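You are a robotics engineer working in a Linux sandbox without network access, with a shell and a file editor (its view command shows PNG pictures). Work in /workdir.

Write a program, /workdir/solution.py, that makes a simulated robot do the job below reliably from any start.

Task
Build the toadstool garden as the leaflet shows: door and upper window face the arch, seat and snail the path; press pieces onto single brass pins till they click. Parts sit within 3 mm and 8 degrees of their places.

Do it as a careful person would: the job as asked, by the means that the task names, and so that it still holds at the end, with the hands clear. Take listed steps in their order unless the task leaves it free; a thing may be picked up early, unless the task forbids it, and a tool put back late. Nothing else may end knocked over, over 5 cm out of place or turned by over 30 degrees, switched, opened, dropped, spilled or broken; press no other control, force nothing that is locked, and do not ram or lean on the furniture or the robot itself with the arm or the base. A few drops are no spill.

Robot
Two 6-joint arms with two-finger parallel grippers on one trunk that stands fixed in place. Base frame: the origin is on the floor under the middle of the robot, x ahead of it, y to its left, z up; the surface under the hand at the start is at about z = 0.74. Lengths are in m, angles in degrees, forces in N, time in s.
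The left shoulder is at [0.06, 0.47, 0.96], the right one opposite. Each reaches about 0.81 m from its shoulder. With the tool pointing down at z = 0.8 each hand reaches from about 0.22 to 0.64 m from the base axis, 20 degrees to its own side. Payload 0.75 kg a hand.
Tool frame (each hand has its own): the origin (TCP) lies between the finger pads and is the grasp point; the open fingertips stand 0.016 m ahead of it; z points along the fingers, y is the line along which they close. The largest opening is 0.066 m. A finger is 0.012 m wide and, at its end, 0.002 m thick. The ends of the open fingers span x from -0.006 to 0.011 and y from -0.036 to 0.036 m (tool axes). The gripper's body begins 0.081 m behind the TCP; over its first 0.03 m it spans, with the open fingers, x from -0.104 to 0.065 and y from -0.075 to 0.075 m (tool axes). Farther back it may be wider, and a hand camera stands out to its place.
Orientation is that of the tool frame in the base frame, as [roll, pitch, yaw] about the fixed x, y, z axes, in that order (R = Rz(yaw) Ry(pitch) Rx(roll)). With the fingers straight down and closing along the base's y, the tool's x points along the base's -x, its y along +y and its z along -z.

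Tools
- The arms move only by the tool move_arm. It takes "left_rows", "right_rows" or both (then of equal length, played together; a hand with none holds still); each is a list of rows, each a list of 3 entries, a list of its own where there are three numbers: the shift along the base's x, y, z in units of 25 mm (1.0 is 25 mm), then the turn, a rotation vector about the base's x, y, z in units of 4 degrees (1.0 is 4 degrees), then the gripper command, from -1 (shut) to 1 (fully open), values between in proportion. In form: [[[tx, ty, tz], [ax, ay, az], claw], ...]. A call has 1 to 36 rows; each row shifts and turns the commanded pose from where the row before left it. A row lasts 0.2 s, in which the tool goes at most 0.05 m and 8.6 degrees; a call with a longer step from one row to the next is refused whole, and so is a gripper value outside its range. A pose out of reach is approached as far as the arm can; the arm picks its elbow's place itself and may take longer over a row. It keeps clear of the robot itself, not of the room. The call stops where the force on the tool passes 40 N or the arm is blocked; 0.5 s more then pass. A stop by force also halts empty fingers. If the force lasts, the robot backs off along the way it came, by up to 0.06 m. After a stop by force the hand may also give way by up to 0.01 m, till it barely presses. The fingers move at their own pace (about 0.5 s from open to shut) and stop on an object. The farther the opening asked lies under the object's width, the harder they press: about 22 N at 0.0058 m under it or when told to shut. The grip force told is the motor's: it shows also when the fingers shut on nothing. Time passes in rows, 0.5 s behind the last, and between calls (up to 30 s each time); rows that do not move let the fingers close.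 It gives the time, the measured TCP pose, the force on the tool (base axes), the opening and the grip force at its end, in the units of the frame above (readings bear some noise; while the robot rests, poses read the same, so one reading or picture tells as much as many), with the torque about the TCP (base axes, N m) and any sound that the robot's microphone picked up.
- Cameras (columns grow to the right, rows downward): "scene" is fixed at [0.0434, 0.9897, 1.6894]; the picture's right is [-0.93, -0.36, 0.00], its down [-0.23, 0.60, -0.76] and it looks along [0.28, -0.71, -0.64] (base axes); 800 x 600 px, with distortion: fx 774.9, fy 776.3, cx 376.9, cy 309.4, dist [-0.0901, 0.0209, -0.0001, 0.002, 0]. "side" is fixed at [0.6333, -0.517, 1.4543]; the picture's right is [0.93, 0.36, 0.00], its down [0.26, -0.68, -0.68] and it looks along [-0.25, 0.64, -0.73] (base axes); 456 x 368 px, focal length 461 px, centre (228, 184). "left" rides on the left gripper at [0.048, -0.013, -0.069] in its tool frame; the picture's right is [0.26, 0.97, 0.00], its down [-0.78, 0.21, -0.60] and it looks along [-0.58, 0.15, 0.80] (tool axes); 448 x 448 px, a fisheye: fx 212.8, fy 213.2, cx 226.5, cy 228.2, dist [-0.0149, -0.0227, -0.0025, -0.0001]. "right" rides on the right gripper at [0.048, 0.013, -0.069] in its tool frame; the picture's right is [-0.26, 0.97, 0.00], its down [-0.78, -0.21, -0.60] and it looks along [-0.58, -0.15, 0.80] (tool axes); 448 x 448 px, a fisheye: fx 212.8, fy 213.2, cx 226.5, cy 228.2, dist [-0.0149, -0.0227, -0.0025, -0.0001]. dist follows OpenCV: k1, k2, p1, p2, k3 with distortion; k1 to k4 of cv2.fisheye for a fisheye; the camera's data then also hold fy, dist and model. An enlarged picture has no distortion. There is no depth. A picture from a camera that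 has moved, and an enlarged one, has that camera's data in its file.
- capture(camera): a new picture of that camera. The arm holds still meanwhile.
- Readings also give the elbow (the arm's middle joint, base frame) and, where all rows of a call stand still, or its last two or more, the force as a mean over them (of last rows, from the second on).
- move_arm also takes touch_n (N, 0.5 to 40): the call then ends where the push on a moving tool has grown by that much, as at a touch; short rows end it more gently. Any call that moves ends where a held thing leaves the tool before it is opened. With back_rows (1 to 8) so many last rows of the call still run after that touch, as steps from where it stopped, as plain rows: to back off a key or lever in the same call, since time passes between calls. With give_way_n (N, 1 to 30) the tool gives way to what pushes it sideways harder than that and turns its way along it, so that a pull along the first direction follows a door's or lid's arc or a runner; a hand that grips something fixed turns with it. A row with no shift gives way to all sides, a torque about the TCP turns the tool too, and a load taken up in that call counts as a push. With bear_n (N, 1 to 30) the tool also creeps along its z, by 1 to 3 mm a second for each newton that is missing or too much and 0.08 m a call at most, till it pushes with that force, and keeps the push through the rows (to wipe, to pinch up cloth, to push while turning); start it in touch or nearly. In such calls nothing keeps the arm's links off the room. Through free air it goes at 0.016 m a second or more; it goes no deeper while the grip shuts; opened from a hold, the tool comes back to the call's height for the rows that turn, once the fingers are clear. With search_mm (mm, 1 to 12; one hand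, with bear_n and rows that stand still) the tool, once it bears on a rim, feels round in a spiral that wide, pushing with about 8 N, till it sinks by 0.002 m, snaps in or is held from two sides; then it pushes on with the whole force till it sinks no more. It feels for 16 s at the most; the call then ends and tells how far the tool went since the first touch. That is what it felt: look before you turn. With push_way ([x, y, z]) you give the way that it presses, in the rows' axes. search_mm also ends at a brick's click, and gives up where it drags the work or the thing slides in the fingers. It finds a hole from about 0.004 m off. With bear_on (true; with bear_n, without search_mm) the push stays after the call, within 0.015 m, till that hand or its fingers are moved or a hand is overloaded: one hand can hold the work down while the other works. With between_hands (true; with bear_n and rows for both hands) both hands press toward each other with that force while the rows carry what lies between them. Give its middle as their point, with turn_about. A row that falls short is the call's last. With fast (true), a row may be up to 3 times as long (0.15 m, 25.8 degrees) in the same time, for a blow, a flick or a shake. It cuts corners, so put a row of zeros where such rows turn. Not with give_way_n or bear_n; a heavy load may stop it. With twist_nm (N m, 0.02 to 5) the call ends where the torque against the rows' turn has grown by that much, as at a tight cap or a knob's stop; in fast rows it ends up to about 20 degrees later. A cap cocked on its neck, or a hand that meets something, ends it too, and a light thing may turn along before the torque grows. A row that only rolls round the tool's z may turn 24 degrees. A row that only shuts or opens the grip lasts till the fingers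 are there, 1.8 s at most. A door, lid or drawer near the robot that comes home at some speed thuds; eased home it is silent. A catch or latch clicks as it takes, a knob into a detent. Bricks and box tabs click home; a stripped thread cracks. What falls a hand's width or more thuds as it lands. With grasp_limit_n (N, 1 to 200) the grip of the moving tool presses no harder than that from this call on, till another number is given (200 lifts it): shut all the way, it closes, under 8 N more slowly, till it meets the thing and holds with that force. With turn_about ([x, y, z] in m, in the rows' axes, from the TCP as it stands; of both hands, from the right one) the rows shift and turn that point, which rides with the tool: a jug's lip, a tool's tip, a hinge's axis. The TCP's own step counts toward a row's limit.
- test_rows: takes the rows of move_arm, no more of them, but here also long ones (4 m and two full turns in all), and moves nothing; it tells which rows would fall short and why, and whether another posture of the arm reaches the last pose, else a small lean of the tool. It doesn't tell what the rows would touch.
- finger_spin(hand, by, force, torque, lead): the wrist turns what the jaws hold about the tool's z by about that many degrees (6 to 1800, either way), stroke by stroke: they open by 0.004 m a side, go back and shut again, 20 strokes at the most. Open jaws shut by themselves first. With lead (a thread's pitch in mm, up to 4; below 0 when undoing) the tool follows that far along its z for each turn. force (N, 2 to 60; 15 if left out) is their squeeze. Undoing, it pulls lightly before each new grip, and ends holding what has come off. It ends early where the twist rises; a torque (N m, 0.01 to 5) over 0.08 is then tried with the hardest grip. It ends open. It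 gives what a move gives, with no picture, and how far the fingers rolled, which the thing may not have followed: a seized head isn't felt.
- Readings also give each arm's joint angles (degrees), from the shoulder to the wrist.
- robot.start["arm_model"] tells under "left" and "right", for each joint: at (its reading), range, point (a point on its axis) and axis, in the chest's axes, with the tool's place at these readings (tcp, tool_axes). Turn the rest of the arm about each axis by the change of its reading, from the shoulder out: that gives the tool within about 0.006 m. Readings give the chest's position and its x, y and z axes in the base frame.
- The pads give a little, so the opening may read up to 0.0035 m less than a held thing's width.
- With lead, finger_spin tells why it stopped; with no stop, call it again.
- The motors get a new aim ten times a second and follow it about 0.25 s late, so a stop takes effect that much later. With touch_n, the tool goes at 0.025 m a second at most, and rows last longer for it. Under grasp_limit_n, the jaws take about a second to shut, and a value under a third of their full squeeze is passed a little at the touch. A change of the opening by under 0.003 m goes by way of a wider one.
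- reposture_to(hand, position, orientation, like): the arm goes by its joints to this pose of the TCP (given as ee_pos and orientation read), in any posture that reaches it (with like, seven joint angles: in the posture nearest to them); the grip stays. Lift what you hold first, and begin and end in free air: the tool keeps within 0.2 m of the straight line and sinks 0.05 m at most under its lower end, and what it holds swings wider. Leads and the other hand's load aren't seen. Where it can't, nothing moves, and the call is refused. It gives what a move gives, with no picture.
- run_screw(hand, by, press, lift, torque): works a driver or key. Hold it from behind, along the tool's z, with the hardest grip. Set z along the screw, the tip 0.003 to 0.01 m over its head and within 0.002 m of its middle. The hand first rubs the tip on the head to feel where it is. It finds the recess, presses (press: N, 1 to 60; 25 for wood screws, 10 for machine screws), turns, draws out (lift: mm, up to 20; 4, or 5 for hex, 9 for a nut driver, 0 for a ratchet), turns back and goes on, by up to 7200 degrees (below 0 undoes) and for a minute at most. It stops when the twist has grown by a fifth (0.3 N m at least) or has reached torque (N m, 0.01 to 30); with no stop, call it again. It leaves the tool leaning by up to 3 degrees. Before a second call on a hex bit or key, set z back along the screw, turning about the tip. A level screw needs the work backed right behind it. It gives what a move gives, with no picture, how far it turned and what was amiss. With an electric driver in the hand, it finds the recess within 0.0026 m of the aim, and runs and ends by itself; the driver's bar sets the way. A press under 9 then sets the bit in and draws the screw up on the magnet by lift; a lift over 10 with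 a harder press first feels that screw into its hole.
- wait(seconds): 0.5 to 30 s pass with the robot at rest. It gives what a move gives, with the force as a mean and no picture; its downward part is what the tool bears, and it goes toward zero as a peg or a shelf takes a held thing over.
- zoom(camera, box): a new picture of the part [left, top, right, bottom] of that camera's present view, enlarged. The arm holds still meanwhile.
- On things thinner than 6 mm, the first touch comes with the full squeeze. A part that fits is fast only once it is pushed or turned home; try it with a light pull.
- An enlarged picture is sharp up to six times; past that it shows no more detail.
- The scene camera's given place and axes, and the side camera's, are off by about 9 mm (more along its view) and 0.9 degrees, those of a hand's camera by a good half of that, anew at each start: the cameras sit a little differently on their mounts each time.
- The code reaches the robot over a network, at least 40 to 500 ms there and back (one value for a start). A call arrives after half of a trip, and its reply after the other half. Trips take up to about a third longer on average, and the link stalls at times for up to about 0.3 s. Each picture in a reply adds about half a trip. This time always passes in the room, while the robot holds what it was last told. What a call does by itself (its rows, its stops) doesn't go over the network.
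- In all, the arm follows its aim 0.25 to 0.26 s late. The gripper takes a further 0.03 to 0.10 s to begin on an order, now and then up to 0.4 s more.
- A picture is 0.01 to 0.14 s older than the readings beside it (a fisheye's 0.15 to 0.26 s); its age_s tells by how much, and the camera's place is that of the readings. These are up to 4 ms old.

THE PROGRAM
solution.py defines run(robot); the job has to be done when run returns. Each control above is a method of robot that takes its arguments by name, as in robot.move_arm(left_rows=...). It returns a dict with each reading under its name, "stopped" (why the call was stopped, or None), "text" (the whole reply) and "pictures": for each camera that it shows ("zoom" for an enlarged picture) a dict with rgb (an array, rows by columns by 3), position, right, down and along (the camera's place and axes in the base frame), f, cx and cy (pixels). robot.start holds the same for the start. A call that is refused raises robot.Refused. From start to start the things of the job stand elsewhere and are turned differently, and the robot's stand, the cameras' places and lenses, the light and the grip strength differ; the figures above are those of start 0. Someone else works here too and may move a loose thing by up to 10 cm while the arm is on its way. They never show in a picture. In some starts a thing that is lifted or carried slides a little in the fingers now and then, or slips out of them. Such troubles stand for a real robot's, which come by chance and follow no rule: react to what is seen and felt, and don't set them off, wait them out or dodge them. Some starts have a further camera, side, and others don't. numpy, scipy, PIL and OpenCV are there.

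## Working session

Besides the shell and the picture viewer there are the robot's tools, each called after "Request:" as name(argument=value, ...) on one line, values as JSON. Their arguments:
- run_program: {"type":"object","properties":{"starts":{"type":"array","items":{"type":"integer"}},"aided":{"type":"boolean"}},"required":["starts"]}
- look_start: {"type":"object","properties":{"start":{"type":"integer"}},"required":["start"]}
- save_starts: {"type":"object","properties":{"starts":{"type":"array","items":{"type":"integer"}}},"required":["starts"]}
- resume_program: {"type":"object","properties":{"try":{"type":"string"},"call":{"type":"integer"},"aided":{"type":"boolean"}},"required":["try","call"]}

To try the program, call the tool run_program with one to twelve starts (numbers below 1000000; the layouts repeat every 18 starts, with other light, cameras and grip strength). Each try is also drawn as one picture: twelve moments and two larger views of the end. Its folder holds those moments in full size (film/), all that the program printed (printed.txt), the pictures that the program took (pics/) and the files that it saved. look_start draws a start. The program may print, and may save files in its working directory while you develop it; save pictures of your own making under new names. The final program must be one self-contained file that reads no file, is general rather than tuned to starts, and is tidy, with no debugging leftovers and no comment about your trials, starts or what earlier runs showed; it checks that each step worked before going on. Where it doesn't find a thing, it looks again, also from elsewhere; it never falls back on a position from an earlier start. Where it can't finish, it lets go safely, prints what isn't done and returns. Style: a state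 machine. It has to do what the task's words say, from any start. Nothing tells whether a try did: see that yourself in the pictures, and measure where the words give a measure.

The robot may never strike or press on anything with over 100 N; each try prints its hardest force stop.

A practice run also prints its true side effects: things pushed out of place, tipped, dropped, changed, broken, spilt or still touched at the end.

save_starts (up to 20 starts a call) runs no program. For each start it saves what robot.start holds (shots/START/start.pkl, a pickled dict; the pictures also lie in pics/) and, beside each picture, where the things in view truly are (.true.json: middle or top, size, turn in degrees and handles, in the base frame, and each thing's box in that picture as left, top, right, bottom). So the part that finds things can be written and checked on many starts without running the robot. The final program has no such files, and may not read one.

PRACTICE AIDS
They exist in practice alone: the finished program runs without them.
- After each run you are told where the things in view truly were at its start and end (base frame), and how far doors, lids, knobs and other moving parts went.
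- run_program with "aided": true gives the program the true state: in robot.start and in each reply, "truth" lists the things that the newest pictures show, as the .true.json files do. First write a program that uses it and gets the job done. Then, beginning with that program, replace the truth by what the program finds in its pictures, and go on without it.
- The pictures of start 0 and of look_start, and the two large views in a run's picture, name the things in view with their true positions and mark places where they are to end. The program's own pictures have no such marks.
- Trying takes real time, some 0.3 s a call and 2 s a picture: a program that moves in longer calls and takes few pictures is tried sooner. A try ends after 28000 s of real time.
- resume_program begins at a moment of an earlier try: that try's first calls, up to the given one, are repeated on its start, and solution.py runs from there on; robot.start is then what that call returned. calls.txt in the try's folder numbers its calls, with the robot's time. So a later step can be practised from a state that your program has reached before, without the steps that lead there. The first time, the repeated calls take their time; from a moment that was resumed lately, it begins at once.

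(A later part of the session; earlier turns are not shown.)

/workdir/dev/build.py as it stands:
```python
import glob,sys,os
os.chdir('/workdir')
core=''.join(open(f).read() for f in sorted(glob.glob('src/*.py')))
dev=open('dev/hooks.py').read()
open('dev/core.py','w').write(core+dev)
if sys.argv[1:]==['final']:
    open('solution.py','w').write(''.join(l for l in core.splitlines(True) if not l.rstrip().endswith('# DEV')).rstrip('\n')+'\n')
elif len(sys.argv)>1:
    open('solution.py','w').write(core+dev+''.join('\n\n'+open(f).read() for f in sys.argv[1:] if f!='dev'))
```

```bash
cd /workdir && cat src/g_arm.py
```

```text
# ---------------------------------------------------------------- the arms

JOINT_LOW = np.array([-120, -60, 2, -100, 8, -168]) * DEG
JOINT_HIGH = np.array([120, 69.3, 150, 100, 122, 168]) * DEG
PARKED = np.array([5, -5, 95, 0, 85, 0]) * DEG
EASY_REACH, LONGEST_REACH = 0.588, 0.6      # from the shoulder to the wrist
JOINT_PLAY = np.array([0.26, 0.7, 0.46, 0.13, 0.13, 0.2]) * DEG     # friction lets a command lead its joint by this
JOINT_STIFFNESS = np.array([60, 255, 230, 40, 40, 10])             # N m per radian
DROOP_PER_METRE = np.array([0, 2.3, 2.4, 0, 0, 0]) * DEG
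FULL_OPENING = 66 * MM
PAD = np.array([4.2, 0, 10]) * MM   # the middle of the pads in the tool's frame
TRIAL_SHIFTS = box(*[np.linspace(-1, 1, 13)] * 3)

# A finger's sections: (z, inner y, outer y, least x, greatest x) in the tool's frame, shut.
FINGER = [(16, 0.3, 1.5, -0.8, 9.3), (-33, 6, 24, -23, 24.5), (-42, 7, 26, -27, 29), (-72, 9, 26, -20, 20)]


def finger_points(opening):
    """Corners of both fingers in the tool's frame, in millimetres."""
    finger = np.vstack([box((left, right), (inner, outer), (z,)) for z, inner, outer, left, right in FINGER])
    finger[:, 1] += opening / MM / 2
    return finger, finger * (1, -1, 1)


def claw_for(opening):
    return 2 * opening / FULL_OPENING - 1


class Arm:
    """One arm with its camera. Poses are true poses; root, offsets and mount turn readings into them."""

    def __init__(self, robot, side):
        self.robot, self.side = robot, side
        self.sign = 1 if side == "left" else -1
        model = robot.start["arm_model"][side]
        points = np.array(model["point"])
        upper = points[3] - points[1]
        self.shoulder = points[1] + robot.start["chest position"]
        self.upper, self.fore = norm(upper), norm(points[5] - points[3])
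        self.hand = norm(model["tcp"] - points[5])
        self.crook = math.atan2(norm(upper[:2]), upper[2]) - model["at"][1] * DEG
        self.offsets, self.root = np.zeros(6), np.eye(4)
        self.take(robot.start)
        self.lens = robot.start["pictures"][side]
        axes = np.array([self.lens[name] for name in ("right", "down", "along")]).T
        self.mount = inv(self.read_pose) @ pose(self.lens["position"], Rotation.from_matrix(axes).as_matrix())
        self.told_mount = self.mount
        self.gain = np.ones(3)
        self.aim = self.read_pose
        self.lead = np.zeros(6)
        self.aim_guessed = False
        self.claw = 1.0
        self.clicked = False

    # ---- kinematics

    def frames(self, joints):
        """The tool's pose, and each joint's axis and a point on it."""
        waist = rot((0, 0, joints[0]))
        slope = joints[1] + self.crook
        elbow = self.shoulder + waist @ (math.sin(slope), 0, math.cos(slope)) * self.upper
        fore = waist @ rot((0, joints[1] + joints[2] - math.pi / 2, 0)) @ rot((joints[3], 0, 0))
        wrist = elbow + fore[:, 0] * self.fore
        hand = fore @ rot((0, joints[4], 0)) @ rot((joints[5], 0, 0)) @ rot((0, math.pi / 2, 0))
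        axes = np.array([(0, 0, 1), waist[:, 1], waist[:, 1], fore[:, 0], fore[:, 1], hand[:, 2]])
        points = np.array([self.shoulder, self.shoulder, elbow, wrist, wrist, wrist])
        return pose(wrist + hand[:, 2] * self.hand, hand), axes, points

    def forward(self, joints):
        return self.root @ self.frames(joints)[0]

    def inverse(self, tool):
        return self.solve(inv(self.root) @ tool)

    def solve(self, tool):
        x, y, z = tool[:3, 3] - tool[:3, 2] * self.hand - self.shoulder
        out = math.hypot(x, y)
        cosine = min((out ** 2 + z ** 2 - self.upper ** 2 - self.fore ** 2) / (2 * self.upper * self.fore), 1)
        bend = math.acos(cosine)
        inner = math.atan2(self.fore * math.sin(bend), self.upper + self.fore * cosine)
        waist, shoulder, elbow = math.atan2(y, x), math.atan2(out, z) - inner - self.crook, bend + self.crook
        fore = rot((0, 0, waist)) @ rot((0, shoulder + elbow - math.pi / 2, 0))
        wrist = fore.T @ tool[:3, :3] @ rot((0, -math.pi / 2, 0))
        return np.array([waist, shoulder, elbow, math.atan2(wrist[1, 0], -wrist[2, 0]),
                         math.acos(np.clip(wrist[0, 0], -1, 1)), math.atan2(wrist[0, 1], wrist[0, 2])])

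    def stretch(self, tool):
        return norm(tool[:3, 3] - tool[:3, 2] * self.hand - self.shoulder)

    def reaches(self, tool, limit=EASY_REACH):
        if self.stretch(tool) > limit:
            return False
        joints = self.inverse(tool)
        return bool(((joints > JOINT_LOW) & (joints < JOINT_HIGH)).all())

    def bearing(self, point):
        return math.atan2(point[1] - self.shoulder[1], point[0] - self.shoulder[0])

    def take(self, reply):
        self.reply = reply
        turn = Rotation.from_euler("xyz", reply[self.side + "_orientation"], degrees=True).as_matrix()
        self.read_pose = pose(reply[self.side + "_ee_pos"], turn)
        self.opening = reply[self.side + "_opening"]
        told = np.delete(reply[self.side + "_joint angles"], 2) * DEG * np.where([1, 0, 0, 1, 0, 1], -self.sign, 1)
        self.read_joints = told + np.clip(self.solve(self.read_pose) - told, -0.05 * DEG, 0.05 * DEG)

    @property
    def joints(self):
        return self.read_joints + self.offsets

    @property
    def tool(self):
        return self.forward(self.joints)

    @property
    def parked(self):
        return self.forward(PARKED * (-self.sign, 1, 1, 1, 1, 1))

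    # ---- motion

    def command_for(self, joints, lead):
        """The angles to command so that the joints stop at the given angles."""
        tool, axes, points = self.frames(joints)
        levers = -np.cross(axes, tool[:3, 3] - 0.12 * tool[:3, 2] - points)[:, 2]
        return joints - self.offsets - DROOP_PER_METRE * levers + lead

    def play(self, commands):
        """Runs through commanded poses."""
        rows = []
        for command in commands:
            step = gap(self.aim, command).round(7)
            count = int(max(norm(step[:3]) / 0.048, norm(step[3:]) / (8.4 * DEG))) + 1
            step /= count
            rows += [[(step[:3] / 0.025).tolist(), (step[3:] / (4 * DEG)).tolist(), float(self.claw)]] * count
            self.aim = command
        for first in range(0, len(rows), 36):
            self.take(self.robot.move_arm(**{self.side + "_rows": rows[first:first + 36]}))
            for sound in re.findall(r"heard:.*", self.reply["text"]):
                self.clicked = "pop" not in sound and ("snap" in sound or self.clicked)
            heard(self.reply)  # DEV
            if self.reply["stopped"]:
                self.forget_aim()
                if "left the tool" in self.reply["stopped"] and self.claw > claw_for(0):
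                    return self.play(commands[-1:])
                raise Trouble("the arm was stopped: " + self.reply["stopped"])

    def forget_aim(self):
        """After a stop, the robot takes the measured pose for the commanded one."""
        self.aim, self.aim_guessed = self.read_pose, True
        self.lead = np.clip(self.solve(self.aim) - self.command_for(self.joints, 0), -JOINT_PLAY, JOINT_PLAY)

    def follow(self, path, trimmed=False):
        """Moves through joint angles, taking up each joint's play where it turns round.

        A trimmed move also makes up for what the joints miss their aim by now.
        """
        trim = (self.solve(self.aim) - self.command_for(self.joints, self.lead)) * trimmed
        commands, before = [], self.joints
        for joints in path + path[-1:]:
            self.lead = np.clip(self.lead + (joints - before) * JOINT_PLAY / (0.1 * DEG), -JOINT_PLAY, JOINT_PLAY)
            commands.append(self.frames(self.command_for(joints, self.lead) + trim)[0])
            before = joints
        self.play(commands)

    def slide(self, tool, stride=10 * MM):
        """A short and straight move."""
        self.follow(self.line(self.tool, tool, stride), trimmed=True)

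    def slopes(self, point):
        """How a point of the tool's frame shifts, and how the tool turns, with each joint."""
        tool, axes, pivots = self.frames(self.joints)
        return np.c_[np.cross(axes, apply(tool, point) - pivots), axes]

    def urge(self, command, touching):
        """Changes the commanded pose a little and notes how far each command then leads its joint."""
        change, before = self.solve(command) - self.solve(self.aim), self.joints
        self.play([command])
        moved = self.joints - before
        self.lead = self.lead + change - moved
        if not touching:
            driven = (moved * change > 0) & (np.minimum(np.abs(moved), np.abs(change)) > 0.1 * DEG)
            self.lead += 0.7 * driven * (np.sign(moved) * JOINT_PLAY - self.lead)
            self.lead = np.clip(self.lead, -JOINT_PLAY, JOINT_PLAY)

    def miss(self, tool, point):
        return apply(tool, point) - apply(self.tool, point)

    def steer(self, tool, point, touching=False):
        """Brings a point of the tool's frame to where it is in this pose, above all sideways.

        Rows that turn the tool scatter, so this is a pure shift, chosen with the joints' play in mind.
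        """
        slopes = self.slopes(point)
        per_shift = np.linalg.inv(slopes)[:3]
        wanted = np.r_[self.miss(tool, point), gap(self.tool, tool)[3:]]
        leeway = np.array([0.22 * MM, 0.22 * MM, 0.6 * MM, 1.0 * DEG, 1.0 * DEG, 1.0 * DEG])
        best = wanted[:3]
        for spread in np.array([12, 4, 1.2, 0.3]) * MM:
            shifts = best + spread * TRIAL_SHIFTS
            leads = self.lead + shifts @ per_shift
            slack = np.clip(leads, -JOINT_PLAY, JOINT_PLAY)
            costs = ((((leads - slack) @ slopes - wanted) / leeway) ** 2).sum(1)
            costs += (((slack - self.lead) / (0.7 * DEG)) ** 2).sum(1)
            best = shifts[costs.argmin()]
        self.urge(pose(best) @ self.aim, touching)
        log('    steer', wanted[:3] / MM, best / MM, '->', self.miss(tool, point) / MM, gap(self.tool, tool)[3:] / DEG)  # DEV

    def descend(self, tool, point, tolerance):
        """Comes down to a pose in short steps, and hardly at all while the point is off to a side.

        It gives up where something bears the hand.
        """
        history = []
        for step in range(20):
            miss = self.miss(tool, point)
            aside, height, allowed = norm(miss[:2]), -miss[2], tolerance * max(1, step / 6)
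            if aside < allowed and height < MM:
                return True
            history = history[-4:] + [(height, self.aim[2, 3])]
            if height > 1.5 * MM and np.ptp(history, axis=0)[0] < 1.5 * MM and history[0][1] - history[-1][1] > 8 * MM:
                return False
            stride = 2 * MM if aside > allowed + height / 6 else min(height / 2 + MM, 10 * MM)
            self.steer(raised(tool, max(height - stride, 0)), point)
        return False

    def press(self, point, force, readiness=1.0):
        """Bears straight down at a point of the tool's frame, each joint about to move as a descent needs."""
        slopes = self.slopes(point)
        descent = -np.linalg.inv(slopes)[2]
        lead = -force * slopes[:, 2] / JOINT_STIFFNESS + readiness * JOINT_PLAY * np.tanh(descent / 0.5)
        self.urge(self.frames(self.solve(self.aim) + lead - self.lead)[0], touching=True)

    def ease(self):
        """Stops pressing, so that the hand stays where it is when the fingers open."""
        self.press(PAD, 0, readiness=0.5)

    def set_fingers(self, opening):
        self.claw = claw_for(opening)
        self.play([self.aim])

    def within_reach(self, tool):
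        """The pose, drawn towards the shoulder as far as it is out of reach."""
        wrist = tool[:3, 3] - tool[:3, 2] * self.hand - self.shoulder
        out = norm(wrist[:2])
        excess = max(0.0, out - math.sqrt((LONGEST_REACH + MM) ** 2 - wrist[2] ** 2))
        return pose(-wrist * (1, 1, 0) * excess / out) @ tool

    def line(self, start, end, stride):
        step = gap(start, end)
        count = int(max(norm(step[:3]), 0.25 * norm(step[3:])) / stride) + 1
        return [self.inverse(self.within_reach(nudged(start, step * k / count))) for k in range(1, count + 1)]

    def swing(self, start, end):
        count = int(np.max(np.abs(end - start) / (np.array([4, 4, 6, 8, 8, 8]) * DEG))) + 1
        return list(np.linspace(start, end, count + 1)[1:])

    def reposture(self, tool):
        """Goes to a pose in free air, and so makes the commanded pose known again."""
        self.lead = np.zeros(6)
        self.aim = self.frames(self.command_for(self.inverse(tool), self.lead))[0]
        self.take(self.robot.reposture_to(
            hand=self.side, position=self.aim[:3, 3].tolist(),
            orientation=Rotation.from_matrix(self.aim[:3, :3]).as_euler("xyz", degrees=True).tolist()))

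    def travel(self, goal, room, load=(), opening=None):
        """Goes straight up, across above everything on the way, and straight down; the fingers move up there."""
        points = np.vstack([hand_points(width)[::3] for width in {self.opening, opening or self.opening}] + list(load))
        start = self.tool
        level = min(start[2, 3], goal[2, 3])
        for _ in range(6):
            def lifted(tool):
                return self.within_reach(raised(tool, max(0.0, level - tool[2, 3])))
            ends = [self.inverse(lifted(tool)) for tool in (start, goal)]
            across = [lifted(self.forward(joints)) for joints in [ends[0]] + self.swing(*ends)]
            needs = [room.lift_needed(apply(tool, points)) + tool[2, 3] for tool in across]
            short = [need for need, tool in zip(needs, across) if need > tool[2, 3] + MM]
            if not short:
                break
            level = max(short)
        rise, path = self.line(start, across[0], 0.025), [self.inverse(tool) for tool in across + across[-1:]]
        if opening is not None and claw_for(opening) != self.claw:
            self.follow(rise)
            self.claw, rise = claw_for(opening), []
        self.follow(rise + path + self.line(across[-1], goal, 0.02))
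        if self.aim_guessed:
            self.aim, self.aim_guessed = self.frames(self.command_for(self.joints, self.lead))[0], False

    # ---- camera

    def snap(self, point, half_angle):
        """An enlarged picture about the direction of a point."""
        camera = self.tool @ self.mount
        x, y, z = apply(inv(camera), point)
        off = math.hypot(x, y) + 1e-9
        middle = np.array([x, y]) / off * min(math.atan2(off, z), 62 * DEG - 1.2 * half_angle) * self.lens["f"]
        middle += self.lens["cx"], self.lens["cy"]
        half = half_angle * self.lens["f"]
        reply = self.robot.zoom(camera=self.side, box=np.r_[middle - half, middle + half].round().astype(int).tolist())
        hand = [Solid("black", apply(inv(self.mount), points * MM) / MM) for points in finger_points(self.opening)]
        keep_shot(self, reply)  # DEV
        return Picture(reply["pictures"]["zoom"], camera, self.gain, hand)

    def viewpoint(self, point, distance, heading, slant, dip=14 * DEG):
        """The tool pose that shows a point from this distance and direction, dip above the picture's middle."""
        camera = hand_axes(heading, slant + dip) @ rot((0, 0, math.pi / 2))
        sight = hand_axes(heading, slant)[:, 2]
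        return pose(point - distance * sight, camera) @ inv(self.mount)


def calibrate(sightings, base):
    """Fits the arms' errors to (arm, joint readings, camera pose on the base) triples.

    Returns the base's pose and how badly the sightings fit, where 1 is usual.
    """
    arms = list(dict.fromkeys(arm for arm, _, _ in sightings))
    per_arm = np.r_[np.array([1.5, 0.7, 0.7, 3, 2, 3]) * DEG, [4 * MM] * 3, [0.4 * DEG] * 3,
                    np.array([2.5, 2.5, 1.5]) * MM, np.array([0.4, 0.4, 0.01]) * DEG]
    spread = np.r_[50 * MM, 50 * MM, 1.5 * MM, 20 * DEG, np.tile(per_arm, len(arms))]
    noise = np.array([0.25 * MM] * 3 + [0.07 * DEG] * 3)

    def unpack(values):
        values = values * spread
        place = upright(*(base[:3, 3] + values[:3]), yaw_of(base) + values[3])
        return place, {arm: (own[:6], nudged(arm.told_mount, own[6:12]),
                             nudged(pose(arm.shoulder), own[12:]) @ pose(-arm.shoulder))
                       for arm, own in zip(arms, values[4:].reshape(-1, 18))}

    def misses(values):
        place, found = unpack(values)
        errors = []
        for arm, joints, camera in sightings:
            offsets, mount, root = found[arm]
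            errors.append(gap(root @ arm.frames(joints + offsets)[0] @ mount, place @ camera) / noise)
        return np.concatenate(errors + [values])

    values = least_squares(misses, np.zeros(len(spread)), max_nfev=6).x
    solution = least_squares(misses, values, loss="soft_l1", f_scale=2, max_nfev=6)
    place, found = unpack(solution.x)
    for arm in arms:
        arm.offsets, arm.mount, arm.root = found[arm]
    return place, np.sqrt(np.mean(solution.fun ** 2))
```

```bash
cd /workdir && cat src/i_room.py; sed -n 268,292p src/k_job.py
```

```text
# ---------------------------------------------------------------- room to move

PASSING_HEIGHT = 18 * MM
FINGER_SKIN = skin([Solid("black", finger_points(0)[0])], 4 * MM)
HAND_SKIN = skin([Solid("black", box(*sides)) for sides in (
    ((-24, 24), (-75, 75), (-72, -100)),     # rail
    ((20, 65), (-32, 32), (-69, -100)),      # hand camera
    ((-110, -20), (-24, 24), (-92, -135)),   # housing on the other side
    ((-38, 38), (-35, 35), (-100, -235)))], 10 * MM)


def hand_points(opening):
    finger = FINGER_SKIN + (0, opening / 2, 0)
    return np.vstack([finger, finger * (1, -1, 1), HAND_SKIN])


def cells_of(points):
    columns, rows = np.clip(((points[:, :2] - CORNER) / CELL).round().astype(int), 0, np.subtract(CELLS, 1)).T
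    return rows, columns


def heights_of(point_sets):
    heights = np.zeros(CELLS[::-1], np.float32)
    for points in point_sets:
        np.maximum.at(heights, cells_of(points), points[:, 2].astype(np.float32))
    return cv2.morphologyEx(heights, cv2.MORPH_CLOSE, np.ones((3, 3)))


def find_mat(pictures, table):
    """The cells of the table's map that the craft mat covers."""
    seen = np.max([on_level(picture, picture.likeness("mat"), table) for picture in pictures], 0) > 0.8
    seen = cv2.morphologyEx(seen.astype(np.uint8), cv2.MORPH_OPEN, np.ones((5, 5)))
    outlines = cv2.findContours(seen, cv2.RETR_EXTERNAL, cv2.CHAIN_APPROX_SIMPLE)[0]
    if not outlines:
        raise Trouble("the mat was not seen")
    return cv2.fillConvexPoly(seen * 0, cv2.convexHull(max(outlines, key=cv2.contourArea)), 1) > 0


def carve_clutter(pictures, table, mat, known):
    """Heights of all that is neither table nor one of the known (shape, place) pairs.

    Space is free where enough pictures look through it onto the table, or into a known thing up to its far side.
    """
    edge = CORNER[1] + CELL * np.argmax(mat.sum(1) > 40)
    cells = CORNER + CELL * np.moveaxis(np.indices(CELLS[::-1])[::-1], 0, -1)
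    levels = table + np.arange(0.005, 0.1, 0.01)
    votes = np.zeros((len(levels), *CELLS[::-1]), np.int16)
    for picture in pictures:
        eye, pixels = picture.place[:2, 3], np.moveaxis(np.indices(picture.size[::-1])[::-1], 0, -1)
        next_bench = picture.onto_level(pixels, table)[..., 1] < edge
        tops = [picture.likeness(colour) for colour in ("mat", "wood")]
        tops += [picture.likeness(colour) * next_bench for colour in ("grey", "black")]
        sight = (cv2.blur(np.max(tops, 0), (3, 3)) > 0.65).astype(np.float32)
        far_sides = [max(norm(apply(place, solid.points)[:, :2] - eye, axis=1).max() for solid in shape) + 0.012
                     for shape, place in known]
        for far_side, (shape, place) in sorted(zip(far_sides, known), key=lambda pair: -pair[0]):
            if picture.holds(picture.project(place[:3, 3]), -150):
                sight[picture.cover(shape, place, 5)] = far_side
        sight = cv2.morphologyEx(sight, cv2.MORPH_CLOSE, np.ones((7, 7)))
        sight = np.where(sight > 0, sight, -1) * picture.open_view
        seen = np.array([on_level(picture, sight, level) for level in levels])
        votes += 3 * (seen > norm(cells - eye, axis=2)) - (seen < 0)
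    solid = np.cumprod(votes <= 0, 0, np.uint8)
    heights = (solid[0] * (table + 0.005 + 0.01 * solid.sum(0))).astype(np.float32)
    return cv2.morphologyEx(heights, cv2.MORPH_OPEN, np.ones((3, 3)))


class Room:
    """The heights of all that stands on the table, grown by one margin after another.

    Of the clutter only an upper bound is known, so the hand may brush that bound if there is no other way.
    """

    def __init__(self, known, clutter, table, mat):
        self.table, self.mat = table, mat
        heights = np.maximum(known, clutter)
        self.certain = np.maximum(known, cv2.erode(clutter, np.ones((25, 25))))
        layers = [heights]
        for k in range(7):
            layers.append(cv2.dilate(layers[-1], cv2.getStructuringElement(k % 2, (3, 3))) + 0.4 * CELL)
        self.heights, self.layers = heights, np.stack(layers, -1)
        self.skyline = cv2.dilate(np.maximum(heights, np.float32(table)), np.ones((25, 25))) + PASSING_HEIGHT

    def crowding(self, points):
        """A cost that grows as the points come near anything; infinite if they would hit it."""
        cells, levels = cells_of(points), points[:, 2]
        if levels.min() < self.table + 0.5 * MM or (levels <= self.certain[cells]).any():
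            return math.inf
        within = levels[:, None] <= self.layers[cells]
        clearance = CELL * (np.sum(~within.any(0)) - 1)
        return (max(0.01 - clearance, 0) / 0.004) ** 2 + 5 * within[:, 0].sum()

    def lift_needed(self, points):
        """How much the points must rise to pass over everything near them."""
        return np.max(self.skyline[cells_of(points)] - points[:, 2])

    def free_spots(self, radius):
        """(cost, point) of the roomiest place in each part of the mat and of the lawn."""
        spots = []
        for level, cost in ((self.table, 0), (self.table + LAWN_HEIGHT, 3)):
            flat = self.mat & (np.abs(np.maximum(self.heights, self.table) - level) < 2 * MM)
            space = cv2.distanceTransform(flat.astype(np.uint8), cv2.DIST_L2, 3) * CELL - radius
            for x, y in itertools.product(np.arange(0.28, 0.6, 0.08), np.arange(-0.36, 0.32, 0.08)):
                points = box(np.linspace(x, x + 0.075, 16), np.linspace(y, y + 0.075, 16), (level,))
                spaces = space[cells_of(points)]
                if spaces.max() > 7 * MM:
                    spots.append((cost + (12 * MM / spaces.max()) ** 2, points[spaces.argmax()]))
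        return sorted(spots, key=lambda spot: spot[0])


# ---------------------------------------------------------------- choosing grasps

TILTS = (0, 10, 20, 30, 40, 46, 49, 52, 55, 58)
FALLEN_TILTS = (*range(30, 60, 4), 70, 90, 110, *range(118, 150, 4))     # from a fallen piece's own axis
TILT_RANGE = (-47 * DEG, 59 * DEG)
PICK_MARGIN, DROP_MARGIN = 4.5 * MM, 2.5 * MM     # between the open fingers and the piece


def hand_at(spot, heading, tilt):
    return pose(spot, hand_axes(heading * DEG, tilt * DEG)) @ pose(-PAD)


class Stance:
    """A pose of the hand in a piece's frame; its tilt, and the piece's width between the fingers, in this posture."""

    def __init__(self, kind, tool, posture=np.eye(4)):
        level = posture @ tool
        self.tool, self.tilt = tool, math.atan2(-level[2, 0], -level[2, 2])
        heading = math.atan2(-level[0, 1], level[1, 1]) + math.pi * (self.tilt < -DEG)
        ahead, across, up = ((apply(posture, kind.skin[::3]) - apply(level, PAD)) @ rot((0, 0, heading))).T
        between = (up > -9 * MM) & (ahead < 11 * MM + max(0.4 - math.tan(abs(self.tilt)), 0) * up)
        self.span = 2 * np.abs(across[between]).max(initial=0)

    @property
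    def possible(self):
        return TILT_RANGE[0] < self.tilt < TILT_RANGE[1]

    def opening(self, margin):
        return min(self.span + 2 * margin, FULL_OPENING)

    def shifted(self, tool):
        stance = copy.copy(self)
        stance.tool = tool
        return stance


@dataclass(eq=False)
class Grasp:
    arm: Arm
    spot: np.ndarray
    width: float
    before: Stance      # as the fingers come down
    after: Stance       # once they have shut
    cost: float


@functools.cache
def grasps_of(kind, arms):
    grasps = []
    for grip in kind.grips:
        spot = np.multiply(grip.spot, MM)
        for heading, skew, tilt in itertools.product(grip.headings, np.arange(-grip.skew, grip.skew + 1, 12), TILTS):
            rest = np.clip(skew, -grip.rest, grip.rest)
            before, after = (Stance(kind, hand_at(spot, heading + off, tilt)) for off in (skew, rest))
            cost = grip.cost + ((tilt - 10) / 25) ** 2 + (skew / 14) ** 2 + ((skew - rest) / 14) ** 2
            grasps += [Grasp(arm, spot, grip.width * MM, before, after, cost) for arm in arms]
    return grasps


def grasps_along(kind, place, arms):
    """Grasps on a fallen piece, with a finger on either side of its axis."""
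    grasps, up = [], place[2, :3]
    for grip, heading, sign, tilt in itertools.product(kind.grips, ACROSS, (1, -1), FALLEN_TILTS):
        spot = np.multiply(grip.spot, MM)
        spot += up * max((kind.skin @ up).min() + 9 * MM - spot @ up, 0)
        after = Stance(kind, hand_at(spot, heading, sign * tilt), place)
        for skew in range(-40, 41, 20) if heading in grip.headings and after.possible else ():
            before = Stance(kind, pose(spot, rot(up * skew * DEG)) @ pose(-spot) @ after.tool, place)
            cost = grip.cost + (after.tilt / (30 * DEG)) ** 2 + (skew / 8) ** 2
            grasps += [Grasp(arm, spot, grip.width * MM, before, after, cost) for arm in arms]
    return grasps


@dataclass
class Move:
    """One way to pick a piece up and put it down."""
    cost: float = math.inf
    grasp: Grasp = None
    place: np.ndarray = None
    piece: Piece = None
    slot: Slot = None
    own: np.ndarray = None      # the place on the base, if the move ends there


def cheapest(moves):
    return min(moves, key=lambda move: move.cost, default=Move())


class Planner:
    """Rates ways to move one piece by how easily the arms reach and how much room the hand has."""

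    def __init__(self, room, arms, piece, picks=None):
        self.room, self.piece, self.known = room, piece, {}
        self.turn_matters = piece.kind.period_at(piece.place) > 0
        self.grasps = grasps_along(piece.kind, piece.place, arms) if piece.fallen else grasps_of(piece.kind, arms)
        self.picks = self.picks_at(piece.place, self.grasps) if picks is None else picks

    def rate(self, arm, stance, place, margin):
        tool, opening = place @ stance.tool, stance.opening(margin)
        key = arm, round(opening, 3), (tool.round(4) + 0.0).tobytes()
            self.known[key] = self.rate_pose(arm, tool, opening)

    def rate_pose(self, arm, tool, opening):
        stretch = max(arm.stretch(tool), arm.stretch(raised(tool, 0.03)))
        if stretch > LONGEST_REACH or not arm.reaches(tool, LONGEST_REACH):
            return math.inf
        joints = arm.inverse(tool)
        return (self.room.crowding(apply(tool, hand_points(opening)))
                + (max(stretch - 0.54, 0) / 0.035) ** 2 + (max(stretch - EASY_REACH, 0) / 0.003) ** 2
                + (max(30 * DEG - joints[4], 0) / (10 * DEG)) ** 2 + (joints[5] / (150 * DEG)) ** 2)

    def picks_at(self, place, grasps):
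        """The grasps that can pick the piece up from this place, best first."""
        moves = [Move(grasp.cost + self.rate(grasp.arm, grasp.before, place, PICK_MARGIN), grasp) for grasp in grasps]
        return sorted((move for move in moves if move.cost < math.inf), key=lambda move: move.cost)

    def drop(self, grasp, places, cost=0.0):
        """The best of these places to put the piece down."""
        return cheapest(Move(cost + self.rate(grasp.arm, grasp.after, place, DROP_MARGIN), grasp, place, self.piece)
                        for place in places)

    def carry(self, picks, places, limit=math.inf):
        best = Move()
        for pick in picks:
            if pick.cost < min(best.cost, limit):
                best = cheapest([best, self.drop(pick.grasp, places, pick.cost)])
        return best

    def direct(self, slot, goal):
        """The best way straight to the piece's place in the garden."""
        return replace(self.carry(self.picks, alike(slot.kind, goal)), slot=slot)

    def distinct(self, moves):
        """The possible moves, best first; for a round piece just one for each arm and tilt."""
        chosen = {}
        for move in sorted(moves, key=lambda move: move.cost):
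            if move.cost < math.inf:
                grasp = move.grasp
                chosen.setdefault(grasp if self.turn_matters else (grasp.arm, round(grasp.after.tilt, 3)), move)
        return list(chosen.values())

    def to_spot(self, firsts, posture, wanted=lambda place: True, lasts=None):
        """The best way to a wanted free place, counting the best of the last moves, if any, from there on."""
        best = Move()
        for cost, spot in self.room.free_spots(norm(apply(posture, self.piece.kind.skin)[:, :2], axis=1).max()):
            turns = [upright(*spot, yaw * DEG) @ posture for yaw in range(0, 360, 20)]
            for places in [[place] for place in turns] if self.turn_matters else [turns]:
                move = self.carry(firsts, list(filter(wanted, places)), best.cost - cost)
                move.cost += cost
                if move.cost < best.cost and lasts is not None:
                    move.cost += min((last.cost + self.rate(last.grasp.arm, last.grasp.before, place, PICK_MARGIN)
                                      for last in lasts if move.cost + last.cost < best.cost for place in places),
                                     default=math.inf)
                best = cheapest([best, move])
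        return best

    def detour(self, goal=None, wanted=lambda place: True):
        """The best way to a wanted place on the table, and from there with a new grasp to the goal, if any."""
        kind, lasts = self.piece.kind, None
        if goal is not None:
            lasts = self.distinct(self.drop(grasp, alike(kind, goal), grasp.cost) for grasp in self.grasps)
        return self.to_spot(self.distinct(self.picks), kind.posture_near(self.piece.place), wanted, lasts)

    def stand_up(self):
        """The best way to stand a fallen piece on its foot, or to lay it where that is easier."""
        piece = self.piece
        grasps = [replace(grasp, after=Stance(piece.kind, grasp.after.tool))
                  for grasp in self.grasps if np.allclose(grasp.before.tool, grasp.after.tool)]
        lasts = self.distinct(self.to_spot([Move(grasp.cost, grasp)], np.eye(4))
                              for grasp in grasps if grasp.after.possible)
        move = cheapest(replace(last, cost=last.cost + self.rate(last.grasp.arm, last.grasp.before, piece.place,
                                                                 PICK_MARGIN)) for last in lasts)
        aside = self.to_spot(self.picks, piece.kind.posture_near(piece.place), lasts=lasts)
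        return aside if aside.cost + 5 + 10 * piece.detours < move.cost else move


def rocked(kind, place):
    """The pose that a leaning piece takes as it rocks about its lowest point till it rests."""
    points = apply(place, kind.skin)
    lowest = points[points[:, 2].argmin()]
    turn = Rotation.align_vectors([(0, 0, 1)], [place[:3, :3] @ kind.posture_near(place)[2, :3]])[0].as_matrix()
    return kind.resting(pose(lowest, turn) @ pose(-lowest) @ place, lowest[2])


def alike(kind, place):
    """All poses in which the piece looks as it does in this one."""
    return [place @ upright(0, 0, 0, yaw) for yaw in np.arange(0, 359 * DEG, kind.period or 15 * DEG)]


                        return move
        return Move()

    def approach(self):
        """Takes a close look at the piece from just above it."""
        arm, piece, stance = self.arm, self.move.piece, self.move.grasp.before
        self.go(raised(piece.place @ stance.tool, self.headroom(piece.place)), stance.opening(PICK_MARGIN))
        picture = arm.snap(piece.core, 22 * DEG)
        rough, others = sweep([picture], piece.kind.shape, [piece.place], 6 * MM), self.neighbours(piece.place)
        fit = fit_shape([picture], piece.kind.shape, rough, unmoved(piece.kind, rough), (8, 4, 2, 2), others)
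        fit = reconsider(picture, piece.kind, fit, others)
        keep('look', piece.kind.name, fit.place); log('  look', fit.support, six(gap(piece.place, fit.place)))  # DEV
        if fit.support < 0.4:
            self.loose.remove(piece)
            raise Trouble("the " + piece.kind.name + " is not where it was")
        change, piece.place = gap(piece.place, fit.place), fit.place
        return self.pick if norm(change[:2]) < 4 * MM and abs(change[5]) < 8 * DEG else self.choose

    def headroom(self, place):
        """How far the hand has to rise from its grasp to clear the piece."""
        top = apply(place, self.move.piece.kind.skin)[:, 2].max()
        return top - apply(place, self.move.grasp.spot)[2] + 0.024

    def pick(self):
        arm, piece, grasp = self.arm, self.move.piece, self.move.grasp
```

```bash
cd /workdir && cat runs/028_start111/pics/630_zoom.json; echo; cat dev/ends.py; grep -c . runs/028_start111/calls.txt; grep -v move_arm runs/028_start111/calls.txt | awk '{print $1":"$2":"$4}' | sed -n 60,125p | tr '\n' ' '; echo; ls runs/028_start111/pics | grep png | sed -n 60,130p | tr '\n' ' '
```

```text
{"position": [0.4961, -0.2045, 0.8562], "right": [-0.202, 0.9791, 0.022], "down": [0.5803, 0.1015, 0.8081], "along": [0.789, 0.176, -0.5886], "f": 314.0, "cx": 233.9, "cy": 352.4, "age_s": 0.239}
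import glob,sys,cv2,numpy as np,json
ims=[]
for d in sorted(glob.glob(f'/workdir/runs/{int(sys.argv[1]):03d}_start*'),key=lambda d:int(d.split('_start')[1])):
    P=sorted(glob.glob(d+'/pics/*zoom.png'),key=lambda f:int(f.split('/')[-1].split('_')[0]))
    F=[json.load(open(f[:-3]+'json')) for f in P[-25:]]
    fs=[f.get('f') or f.get('focal') or f.get('fx') for f in F]; k=int(np.argmax(fs))
    k=max(i for i,f in enumerate(fs) if f>0.97*max(fs))
    col=[]
    for f in (P[-25:][k],P[-1]):
        im=cv2.resize(cv2.imread(f),(250,250),interpolation=cv2.INTER_AREA)[::-1,::-1].copy(); cv2.putText(im,d.split('_start')[1],(3,14),0,0.5,(0,255,255),1); col.append(im)
    ims.append(np.hstack(col))
while len(ims)%3: ims.append(ims[0]*0)
cv2.imwrite('/workdir/dev/v.png',np.vstack([np.hstack(ims[i:i+3]) for i in range(0,len(ims),3)]))
814
186:306.8:zoom 189:310.1:zoom 193:322.3:zoom 202:334.4:zoom 216:357.1:zoom 225:369.7:zoom 227:372.0:zoom 241:384.6:zoom 244:388.0:zoom 248:399.0:zoom 257:410.0:zoom 259:412.1:zoom 275:426.6:zoom 278:430.3:zoom 281:436.6:zoom 292:449.2:zoom 294:452.1:zoom 305:463.3:zoom 319:476.7:zoom 322:480.8:zoom 325:487.3:zoom 334:499.6:zoom 336:503.3:zoom 353:521.2:zoom 363:532.3:zoom 374:544.4:zoom 387:557.0:zoom 390:561.8:zoom 393:568.1:zoom 405:583.4:zoom 407:586.8:zoom 424:605.6:zoom 427:613.7:zoom 436:625.3:zoom 438:627.5:zoom 453:642.9:zoom 456:648.2:zoom 465:660.2:zoom 467:662.4:zoom 483:678.1:zoom 485:683.1:zoom 495:696.8:zoom 497:700.0:zoom 513:716.5:zoom 516:724.2:zoom 527:738.6:zoom 529:740.8:zoom 548:758.5:zoom 552:764.2:zoom 581:802.5:zoom 583:808.8:zoom 599:830.0:zoom 601:833.5:zoom 603:837.5:zoom 605:840.6:zoom 607:844.2:zoom 609:848.1:zoom 611:850.9:zoom 613:854.0:zoom 615:856.8:zoom 617:860.4:zoom 621:869.4:zoom 623:872.9:zoom 625:877.0:zoom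 627:879.8:zoom 629:883.5:zoom 
196_zoom.png 198_zoom.png 217_zoom.png 220_zoom.png 225_zoom.png 235_zoom.png 250_zoom.png 259_zoom.png 262_zoom.png 276_zoom.png 279_zoom.png 284_zoom.png 293_zoom.png 295_zoom.png 312_zoom.png 315_zoom.png 319_zoom.png 330_zoom.png 332_zoom.png 344_zoom.png 358_zoom.png 361_zoom.png 365_zoom.png 374_zoom.png 376_zoom.png 394_zoom.png 404_zoom.png 416_zoom.png 429_zoom.png 432_zoom.png 435_zoom.png 448_zoom.png 450_zoom.png 468_zoom.png 471_zoom.png 480_zoom.png 482_zoom.png 498_zoom.png 501_zoom.png 510_zoom.png 512_zoom.png 529_zoom.png 531_zoom.png 541_zoom.png 543_zoom.png 560_zoom.png 563_zoom.png 574_zoom.png 577_zoom.png 596_zoom.png 600_zoom.png 630_zoom.png 632_zoom.png 649_zoom.png 651_zoom.png 653_zoom.png 655_zoom.png 657_zoom.png 659_zoom.png 661_zoom.png 663_zoom.png 665_zoom.png 667_zoom.png 672_zoom.png 674_zoom.png 676_zoom.png 678_zoom.png 680_zoom.png 682_zoom.png 684_zoom.png 686_zoom.png 
```

```bash
cd /workdir && cat > /tmp/sheet.py <<'E'
import sys,cv2,numpy as np
d=sys.argv[1]; ims=[]
for n in sys.argv[2:]:
    im=cv2.resize(cv2.imread(f'{d}/pics/{int(n):03d}_zoom.png'),(370,370),interpolation=cv2.INTER_AREA)[::-1,::-1].copy(); cv2.putText(im,n,(3,14),0,0.5,(0,255,255),1); ims.append(im)
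while len(ims)%4: ims.append(ims[0]*0)
cv2.imwrite('/workdir/dev/v.png',np.vstack([np.hstack(ims[i:i+4]) for i in range(0,len(ims),4)]))
E
python /tmp/sheet.py runs/028_start111 560 563 574 577 596 600 630 632 649 651 653 655; for n in 596 600 630 632 649; do cat runs/028_start111/pics/${n}_zoom.json; echo; done
```

```text
{"position": [0.4072, 0.0354, 0.8298], "right": [-0.5927, 0.8024, 0.0691], "down": [0.412, 0.2283, 0.8821], "along": [0.692, 0.5513, -0.4659], "f": 306.0, "cx": 236.9, "cy": 363.7, "age_s": 0.239}
{"position": [0.3961, 0.0199, 0.863], "right": [-0.5825, 0.8124, 0.0254], "down": [0.4833, 0.3211, 0.8144], "along": [0.6535, 0.4867, -0.5797], "f": 312.4, "cx": 234.0, "cy": 354.5, "age_s": 0.223}
{"position": [0.4961, -0.2045, 0.8562], "right": [-0.202, 0.9791, 0.022], "down": [0.5803, 0.1015, 0.8081], "along": [0.789, 0.176, -0.5886], "f": 314.0, "cx": 233.9, "cy": 352.4, "age_s": 0.239}
{"position": [0.5349, -0.2672, 0.7696], "right": [-0.9604, 0.1352, 0.2435], "down": [0.2053, -0.2471, 0.947], "along": [0.1883, 0.9596, 0.2095], "f": 311.6, "cx": 273.6, "cy": 353.4, "age_s": 0.242}
{"position": [0.2745, -0.4435, 1.0427], "right": [-0.9603, 0.2787, -0.0143], "down": [0.2141, 0.7685, 0.603], "along": [0.179, 0.576, -0.7977], "f": 415.5, "cx": 219.4, "cy": 351.2, "age_s": 0.252}
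```

View /workdir/dev/v.png

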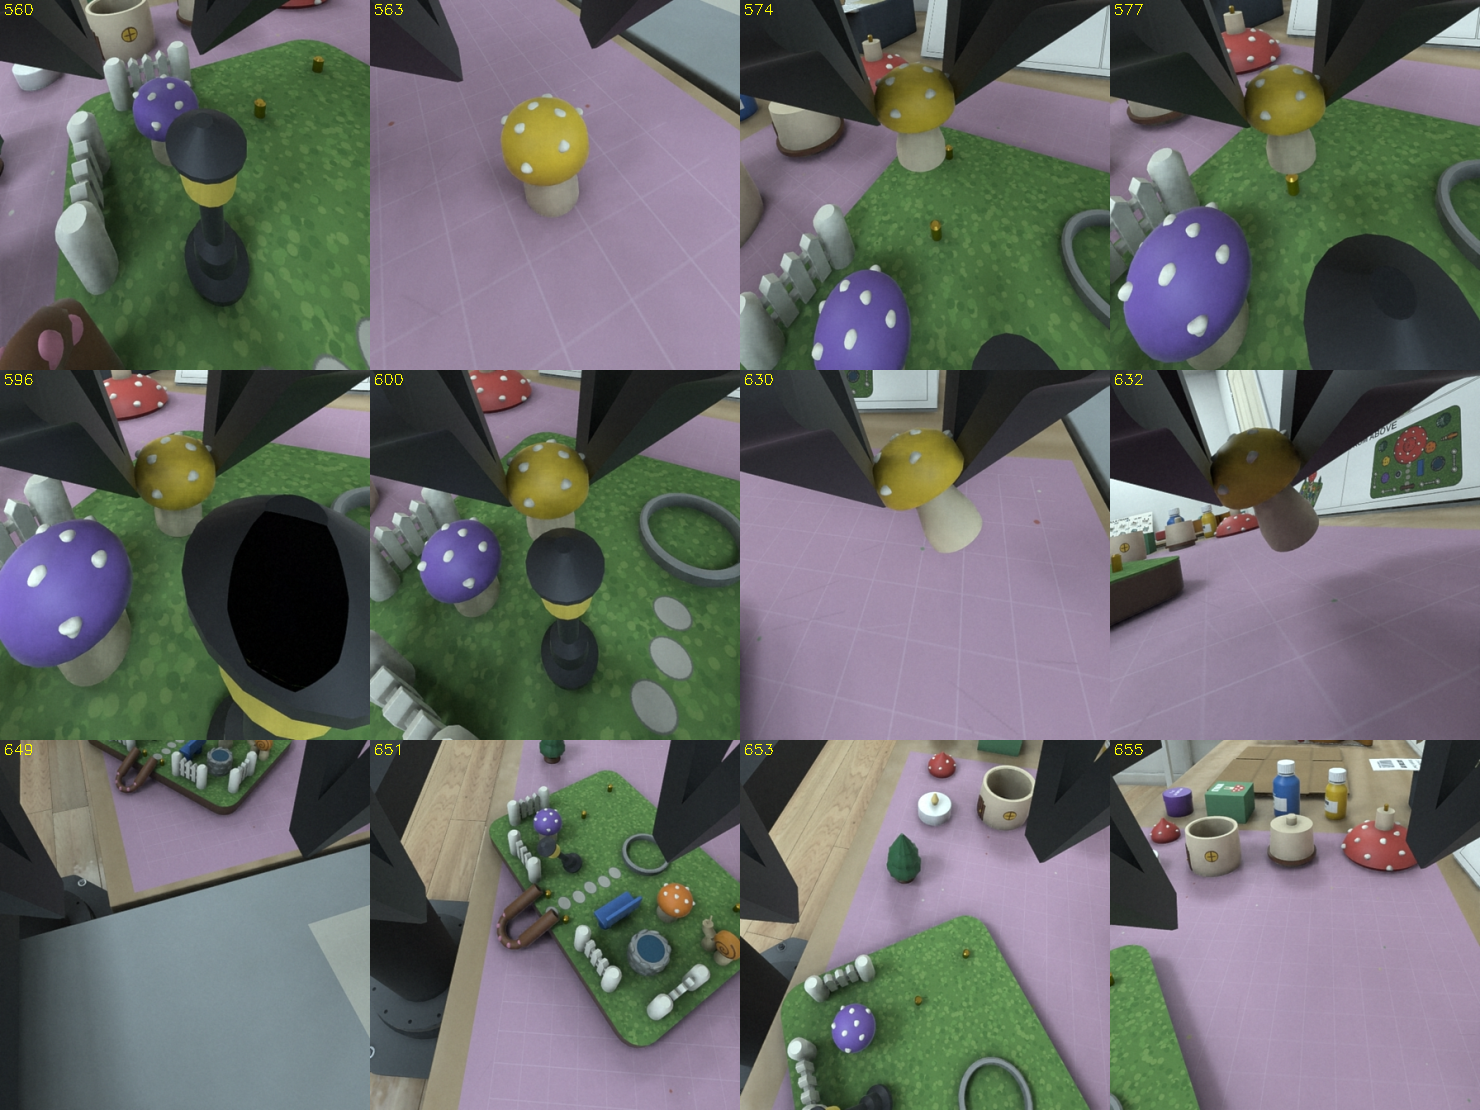

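```bash
cd /workdir && python dev/build.py dev
```

```text
(no output)
```

Request:
run_program(starts=[111,96,108], aided=true)

```text
start 111: the program ran to its end; ended at 1066 s after 802 calls; force stops 0; side effects: none; picture: runs/029_start111/film.png
truly, at the start (base frame, m): garden base middle [0.458, 0.012, 0.753], turned -86.0 degrees; picket fence middle [0.587, -0.269, 0.755], turned 100.0 degrees; picket fence middle [0.602, 0.121, 0.755], turned 141.0 degrees; picket fence middle [0.313, -0.248, 0.755], turned -156.0 degrees; picket fence middle [0.318, -0.087, 0.755], turned -3.0 degrees; rose arch middle [0.601, -0.041, 0.768], turned -72.0 degrees; blue garden seat middle [0.331, -0.145, 0.755], turned 89.0 degrees; orange snail middle [0.629, -0.127, 0.756], turned -64.0 degrees; battery tea light middle [0.326, 0.19, 0.757], turned -97.0 degrees; lower cottage storey middle [0.402, 0.21, 0.763], turned -63.0 degrees; upper cottage storey middle [0.487, 0.228, 0.767], turned -114.0 degrees; red cottage roof middle [0.593, 0.248, 0.771], turned -87.0 degrees; stone well middle [0.624, -0.188, 0.75], turned -104.0 degrees; tiny yellow toadstool middle [0.388, -0.204, 0.758], turned 133.0 degrees; tiny purple toadstool middle [0.315, -0.199, 0.758], turned 122.0 degrees; tiny orange toadstool middle [0.458, -0.198, 0.758], turned -121.0 degrees
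truly, at the end (base frame, m): garden base middle [0.458, 0.012, 0.753], turned -86.0 degrees; picket fence middle [0.428, -0.097, 0.773], turned 4.0 degrees; picket fence middle [0.383, 0.062, 0.773], turned 94.0 degrees; picket fence middle [0.415, 0.115, 0.773], turned 4.0 degrees; picket fence middle [0.391, -0.047, 0.773], turned 93.0 degrees; rose arch middle [0.387, 0.007, 0.786], turned -86.0 degrees; blue garden seat middle [0.427, -0.024, 0.773], turned -176.0 degrees; orange snail middle [0.48, -0.083, 0.774], turned -86.0 degrees; battery tea light middle [0.49, 0.013, 0.775], turned 14.0 degrees; lower cottage storey middle [0.49, 0.014, 0.781], turned -86.0 degrees; upper cottage storey middle [0.49, 0.014, 0.824], turned -85.0 degrees; red cottage roof middle [0.491, 0.014, 0.872], turned -80.0 degrees; stone well middle [0.428, -0.063, 0.768], turned -32.0 degrees; tiny yellow toadstool middle [0.463, 0.084, 0.776], turned 178.0 degrees; tiny purple toadstool middle [0.417, 0.079, 0.776], turned 108.0 degrees; tiny orange toadstool middle [0.469, -0.043, 0.776], turned -123.0 degrees
the garden is built
cpu 70 shots 138 MB 361

start 96: the program ran to its end; ended at 1102 s after 810 calls; force stops 0; side effects: none; picture: runs/029_start96/film.png
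truly, at the start (base frame, m): garden base middle [0.482, 0.062, 0.753], turned -90.0 degrees; picket fence middle [0.336, -0.148, 0.755], turned -14.0 degrees; picket fence middle [0.403, -0.162, 0.755], turned 48.0 degrees; picket fence middle [0.64, 0.05, 0.755], turned -79.0 degrees; picket fence middle [0.355, 0.013, 0.755], turned 127.0 degrees; rose arch middle [0.487, -0.122, 0.768], turned -84.0 degrees; blue garden seat middle [0.498, -0.191, 0.755], turned 101.0 degrees; orange snail middle [0.366, 0.075, 0.756], turned -85.0 degrees; battery tea light middle [0.416, 0.321, 0.757], turned -167.0 degrees; lower cottage storey middle [0.383, 0.245, 0.763], turned -58.0 degrees; upper cottage storey middle [0.512, 0.319, 0.767], turned -101.0 degrees; red cottage roof middle [0.622, 0.26, 0.771], turned -178.0 degrees; stone well middle [0.372, -0.097, 0.75], turned -59.0 degrees; tiny yellow toadstool middle [0.611, -0.159, 0.758], turned 107.0 degrees; tiny purple toadstool middle [0.661, -0.195, 0.758], turned -87.0 degrees; tiny orange toadstool middle [0.64, -0.044, 0.758], turned -56.0 degrees
truly, at the end (base frame, m): garden base middle [0.482, 0.062, 0.753], turned -90.0 degrees; picket fence middle [0.446, -0.044, 0.773], turned 0.0 degrees; picket fence middle [0.41, 0.007, 0.773], turned 90.0 degrees; picket fence middle [0.41, 0.117, 0.773], turned -90.0 degrees; picket fence middle [0.446, 0.168, 0.773], turned 180.0 degrees; rose arch middle [0.41, 0.062, 0.786], turned -91.0 degrees; blue garden seat middle [0.448, 0.029, 0.773], turned 180.0 degrees; orange snail middle [0.498, -0.035, 0.774], turned -89.0 degrees; battery tea light middle [0.514, 0.062, 0.775], turned 72.0 degrees; lower cottage storey middle [0.513, 0.062, 0.781],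 turned -90.0 degrees; upper cottage storey middle [0.513, 0.062, 0.824], turned -90.0 degrees; red cottage roof middle [0.512, 0.062, 0.872], turned 167.0 degrees; stone well middle [0.447, -0.011, 0.768], turned 16.0 degrees; tiny yellow toadstool middle [0.492, 0.134, 0.776], turned 173.0 degrees; tiny purple toadstool middle [0.446, 0.132, 0.776], turned -90.0 degrees; tiny orange toadstool middle [0.489, 0.007, 0.776], turned -9.0 degrees
the garden is built
cpu 77 shots 140 MB 360

start 108: the program ran to its end; ended at 1008 s after 797 calls; force stops 0; side effects: none; picture: runs/029_start108/film.png
truly, at the start (base frame, m): garden base middle [0.483, 0.11, 0.753], turned -89.0 degrees; picket fence middle [0.615, 0.215, 0.755], turned -56.0 degrees; picket fence middle [0.584, -0.132, 0.755], turned 158.0 degrees; picket fence middle [0.453, -0.077, 0.755], turned 178.0 degrees; picket fence middle [0.448, -0.121, 0.755], turned -8.0 degrees; rose arch middle [0.514, -0.063, 0.768], turned -60.0 degrees; blue garden seat middle [0.572, -0.052, 0.755], turned 84.0 degrees; orange snail middle [0.338, 0.153, 0.756], turned 91.0 degrees; battery tea light middle [0.309, 0.095, 0.757], turned -41.0 degrees; lower cottage storey middle [0.397, 0.291, 0.763], turned 96.0 degrees; upper cottage storey middle [0.486, 0.342, 0.767], turned -116.0 degrees; red cottage roof middle [0.608, 0.333, 0.771], turned 93.0 degrees; stone well middle [0.646, -0.138, 0.75], turned -21.0 degrees; tiny yellow toadstool middle [0.359, 0.001, 0.758], turned -83.0 degrees; tiny purple toadstool middle [0.3, -0.093, 0.758], turned -153.0 degrees; tiny orange toadstool middle [0.309, 0.033, 0.758], turned 163.0 degrees
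truly, at the end (base frame, m): garden base middle [0.482, 0.11, 0.753], turned -89.0 degrees; picket fence middle [0.412, 0.054, 0.773], turned -89.0 degrees; picket fence middle [0.445, 0.216, 0.773], turned 1.0 degrees; picket fence middle [0.448, 0.004, 0.773], turned -179.0 degrees; picket fence middle [0.41, 0.164, 0.773], turned 91.0 degrees; rose arch middle [0.412, 0.109, 0.786], turned -89.0 degrees; blue garden seat middle [0.45, 0.077, 0.773], turned -179.0 degrees; orange snail middle [0.501, 0.014, 0.774], turned -90.0 degrees; battery tea light middle [0.514, 0.111, 0.775], turned -25.0 degrees; lower cottage storey middle [0.514, 0.111, 0.781], turned -89.0 degrees; upper cottage storey middle [0.514, 0.11, 0.824], turned -89.0 degrees; red cottage roof middle [0.514, 0.11, 0.872], turned 65.0 degrees; stone well middle [0.45, 0.036, 0.768], turned 37.0 degrees; tiny yellow toadstool middle [0.491, 0.182, 0.776], turned -61.0 degrees; tiny purple toadstool middle [0.445, 0.179, 0.776], turned 166.0 degrees; tiny orange toadstool middle [0.491, 0.055, 0.776], turned -148.0 degrees
trouble: the arm was stopped: stopped in row 8 (left hand): the held thing left the tool; the commanded pose is now the measured one
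the garden is built
cpu 77 shots 157 MB 350
```

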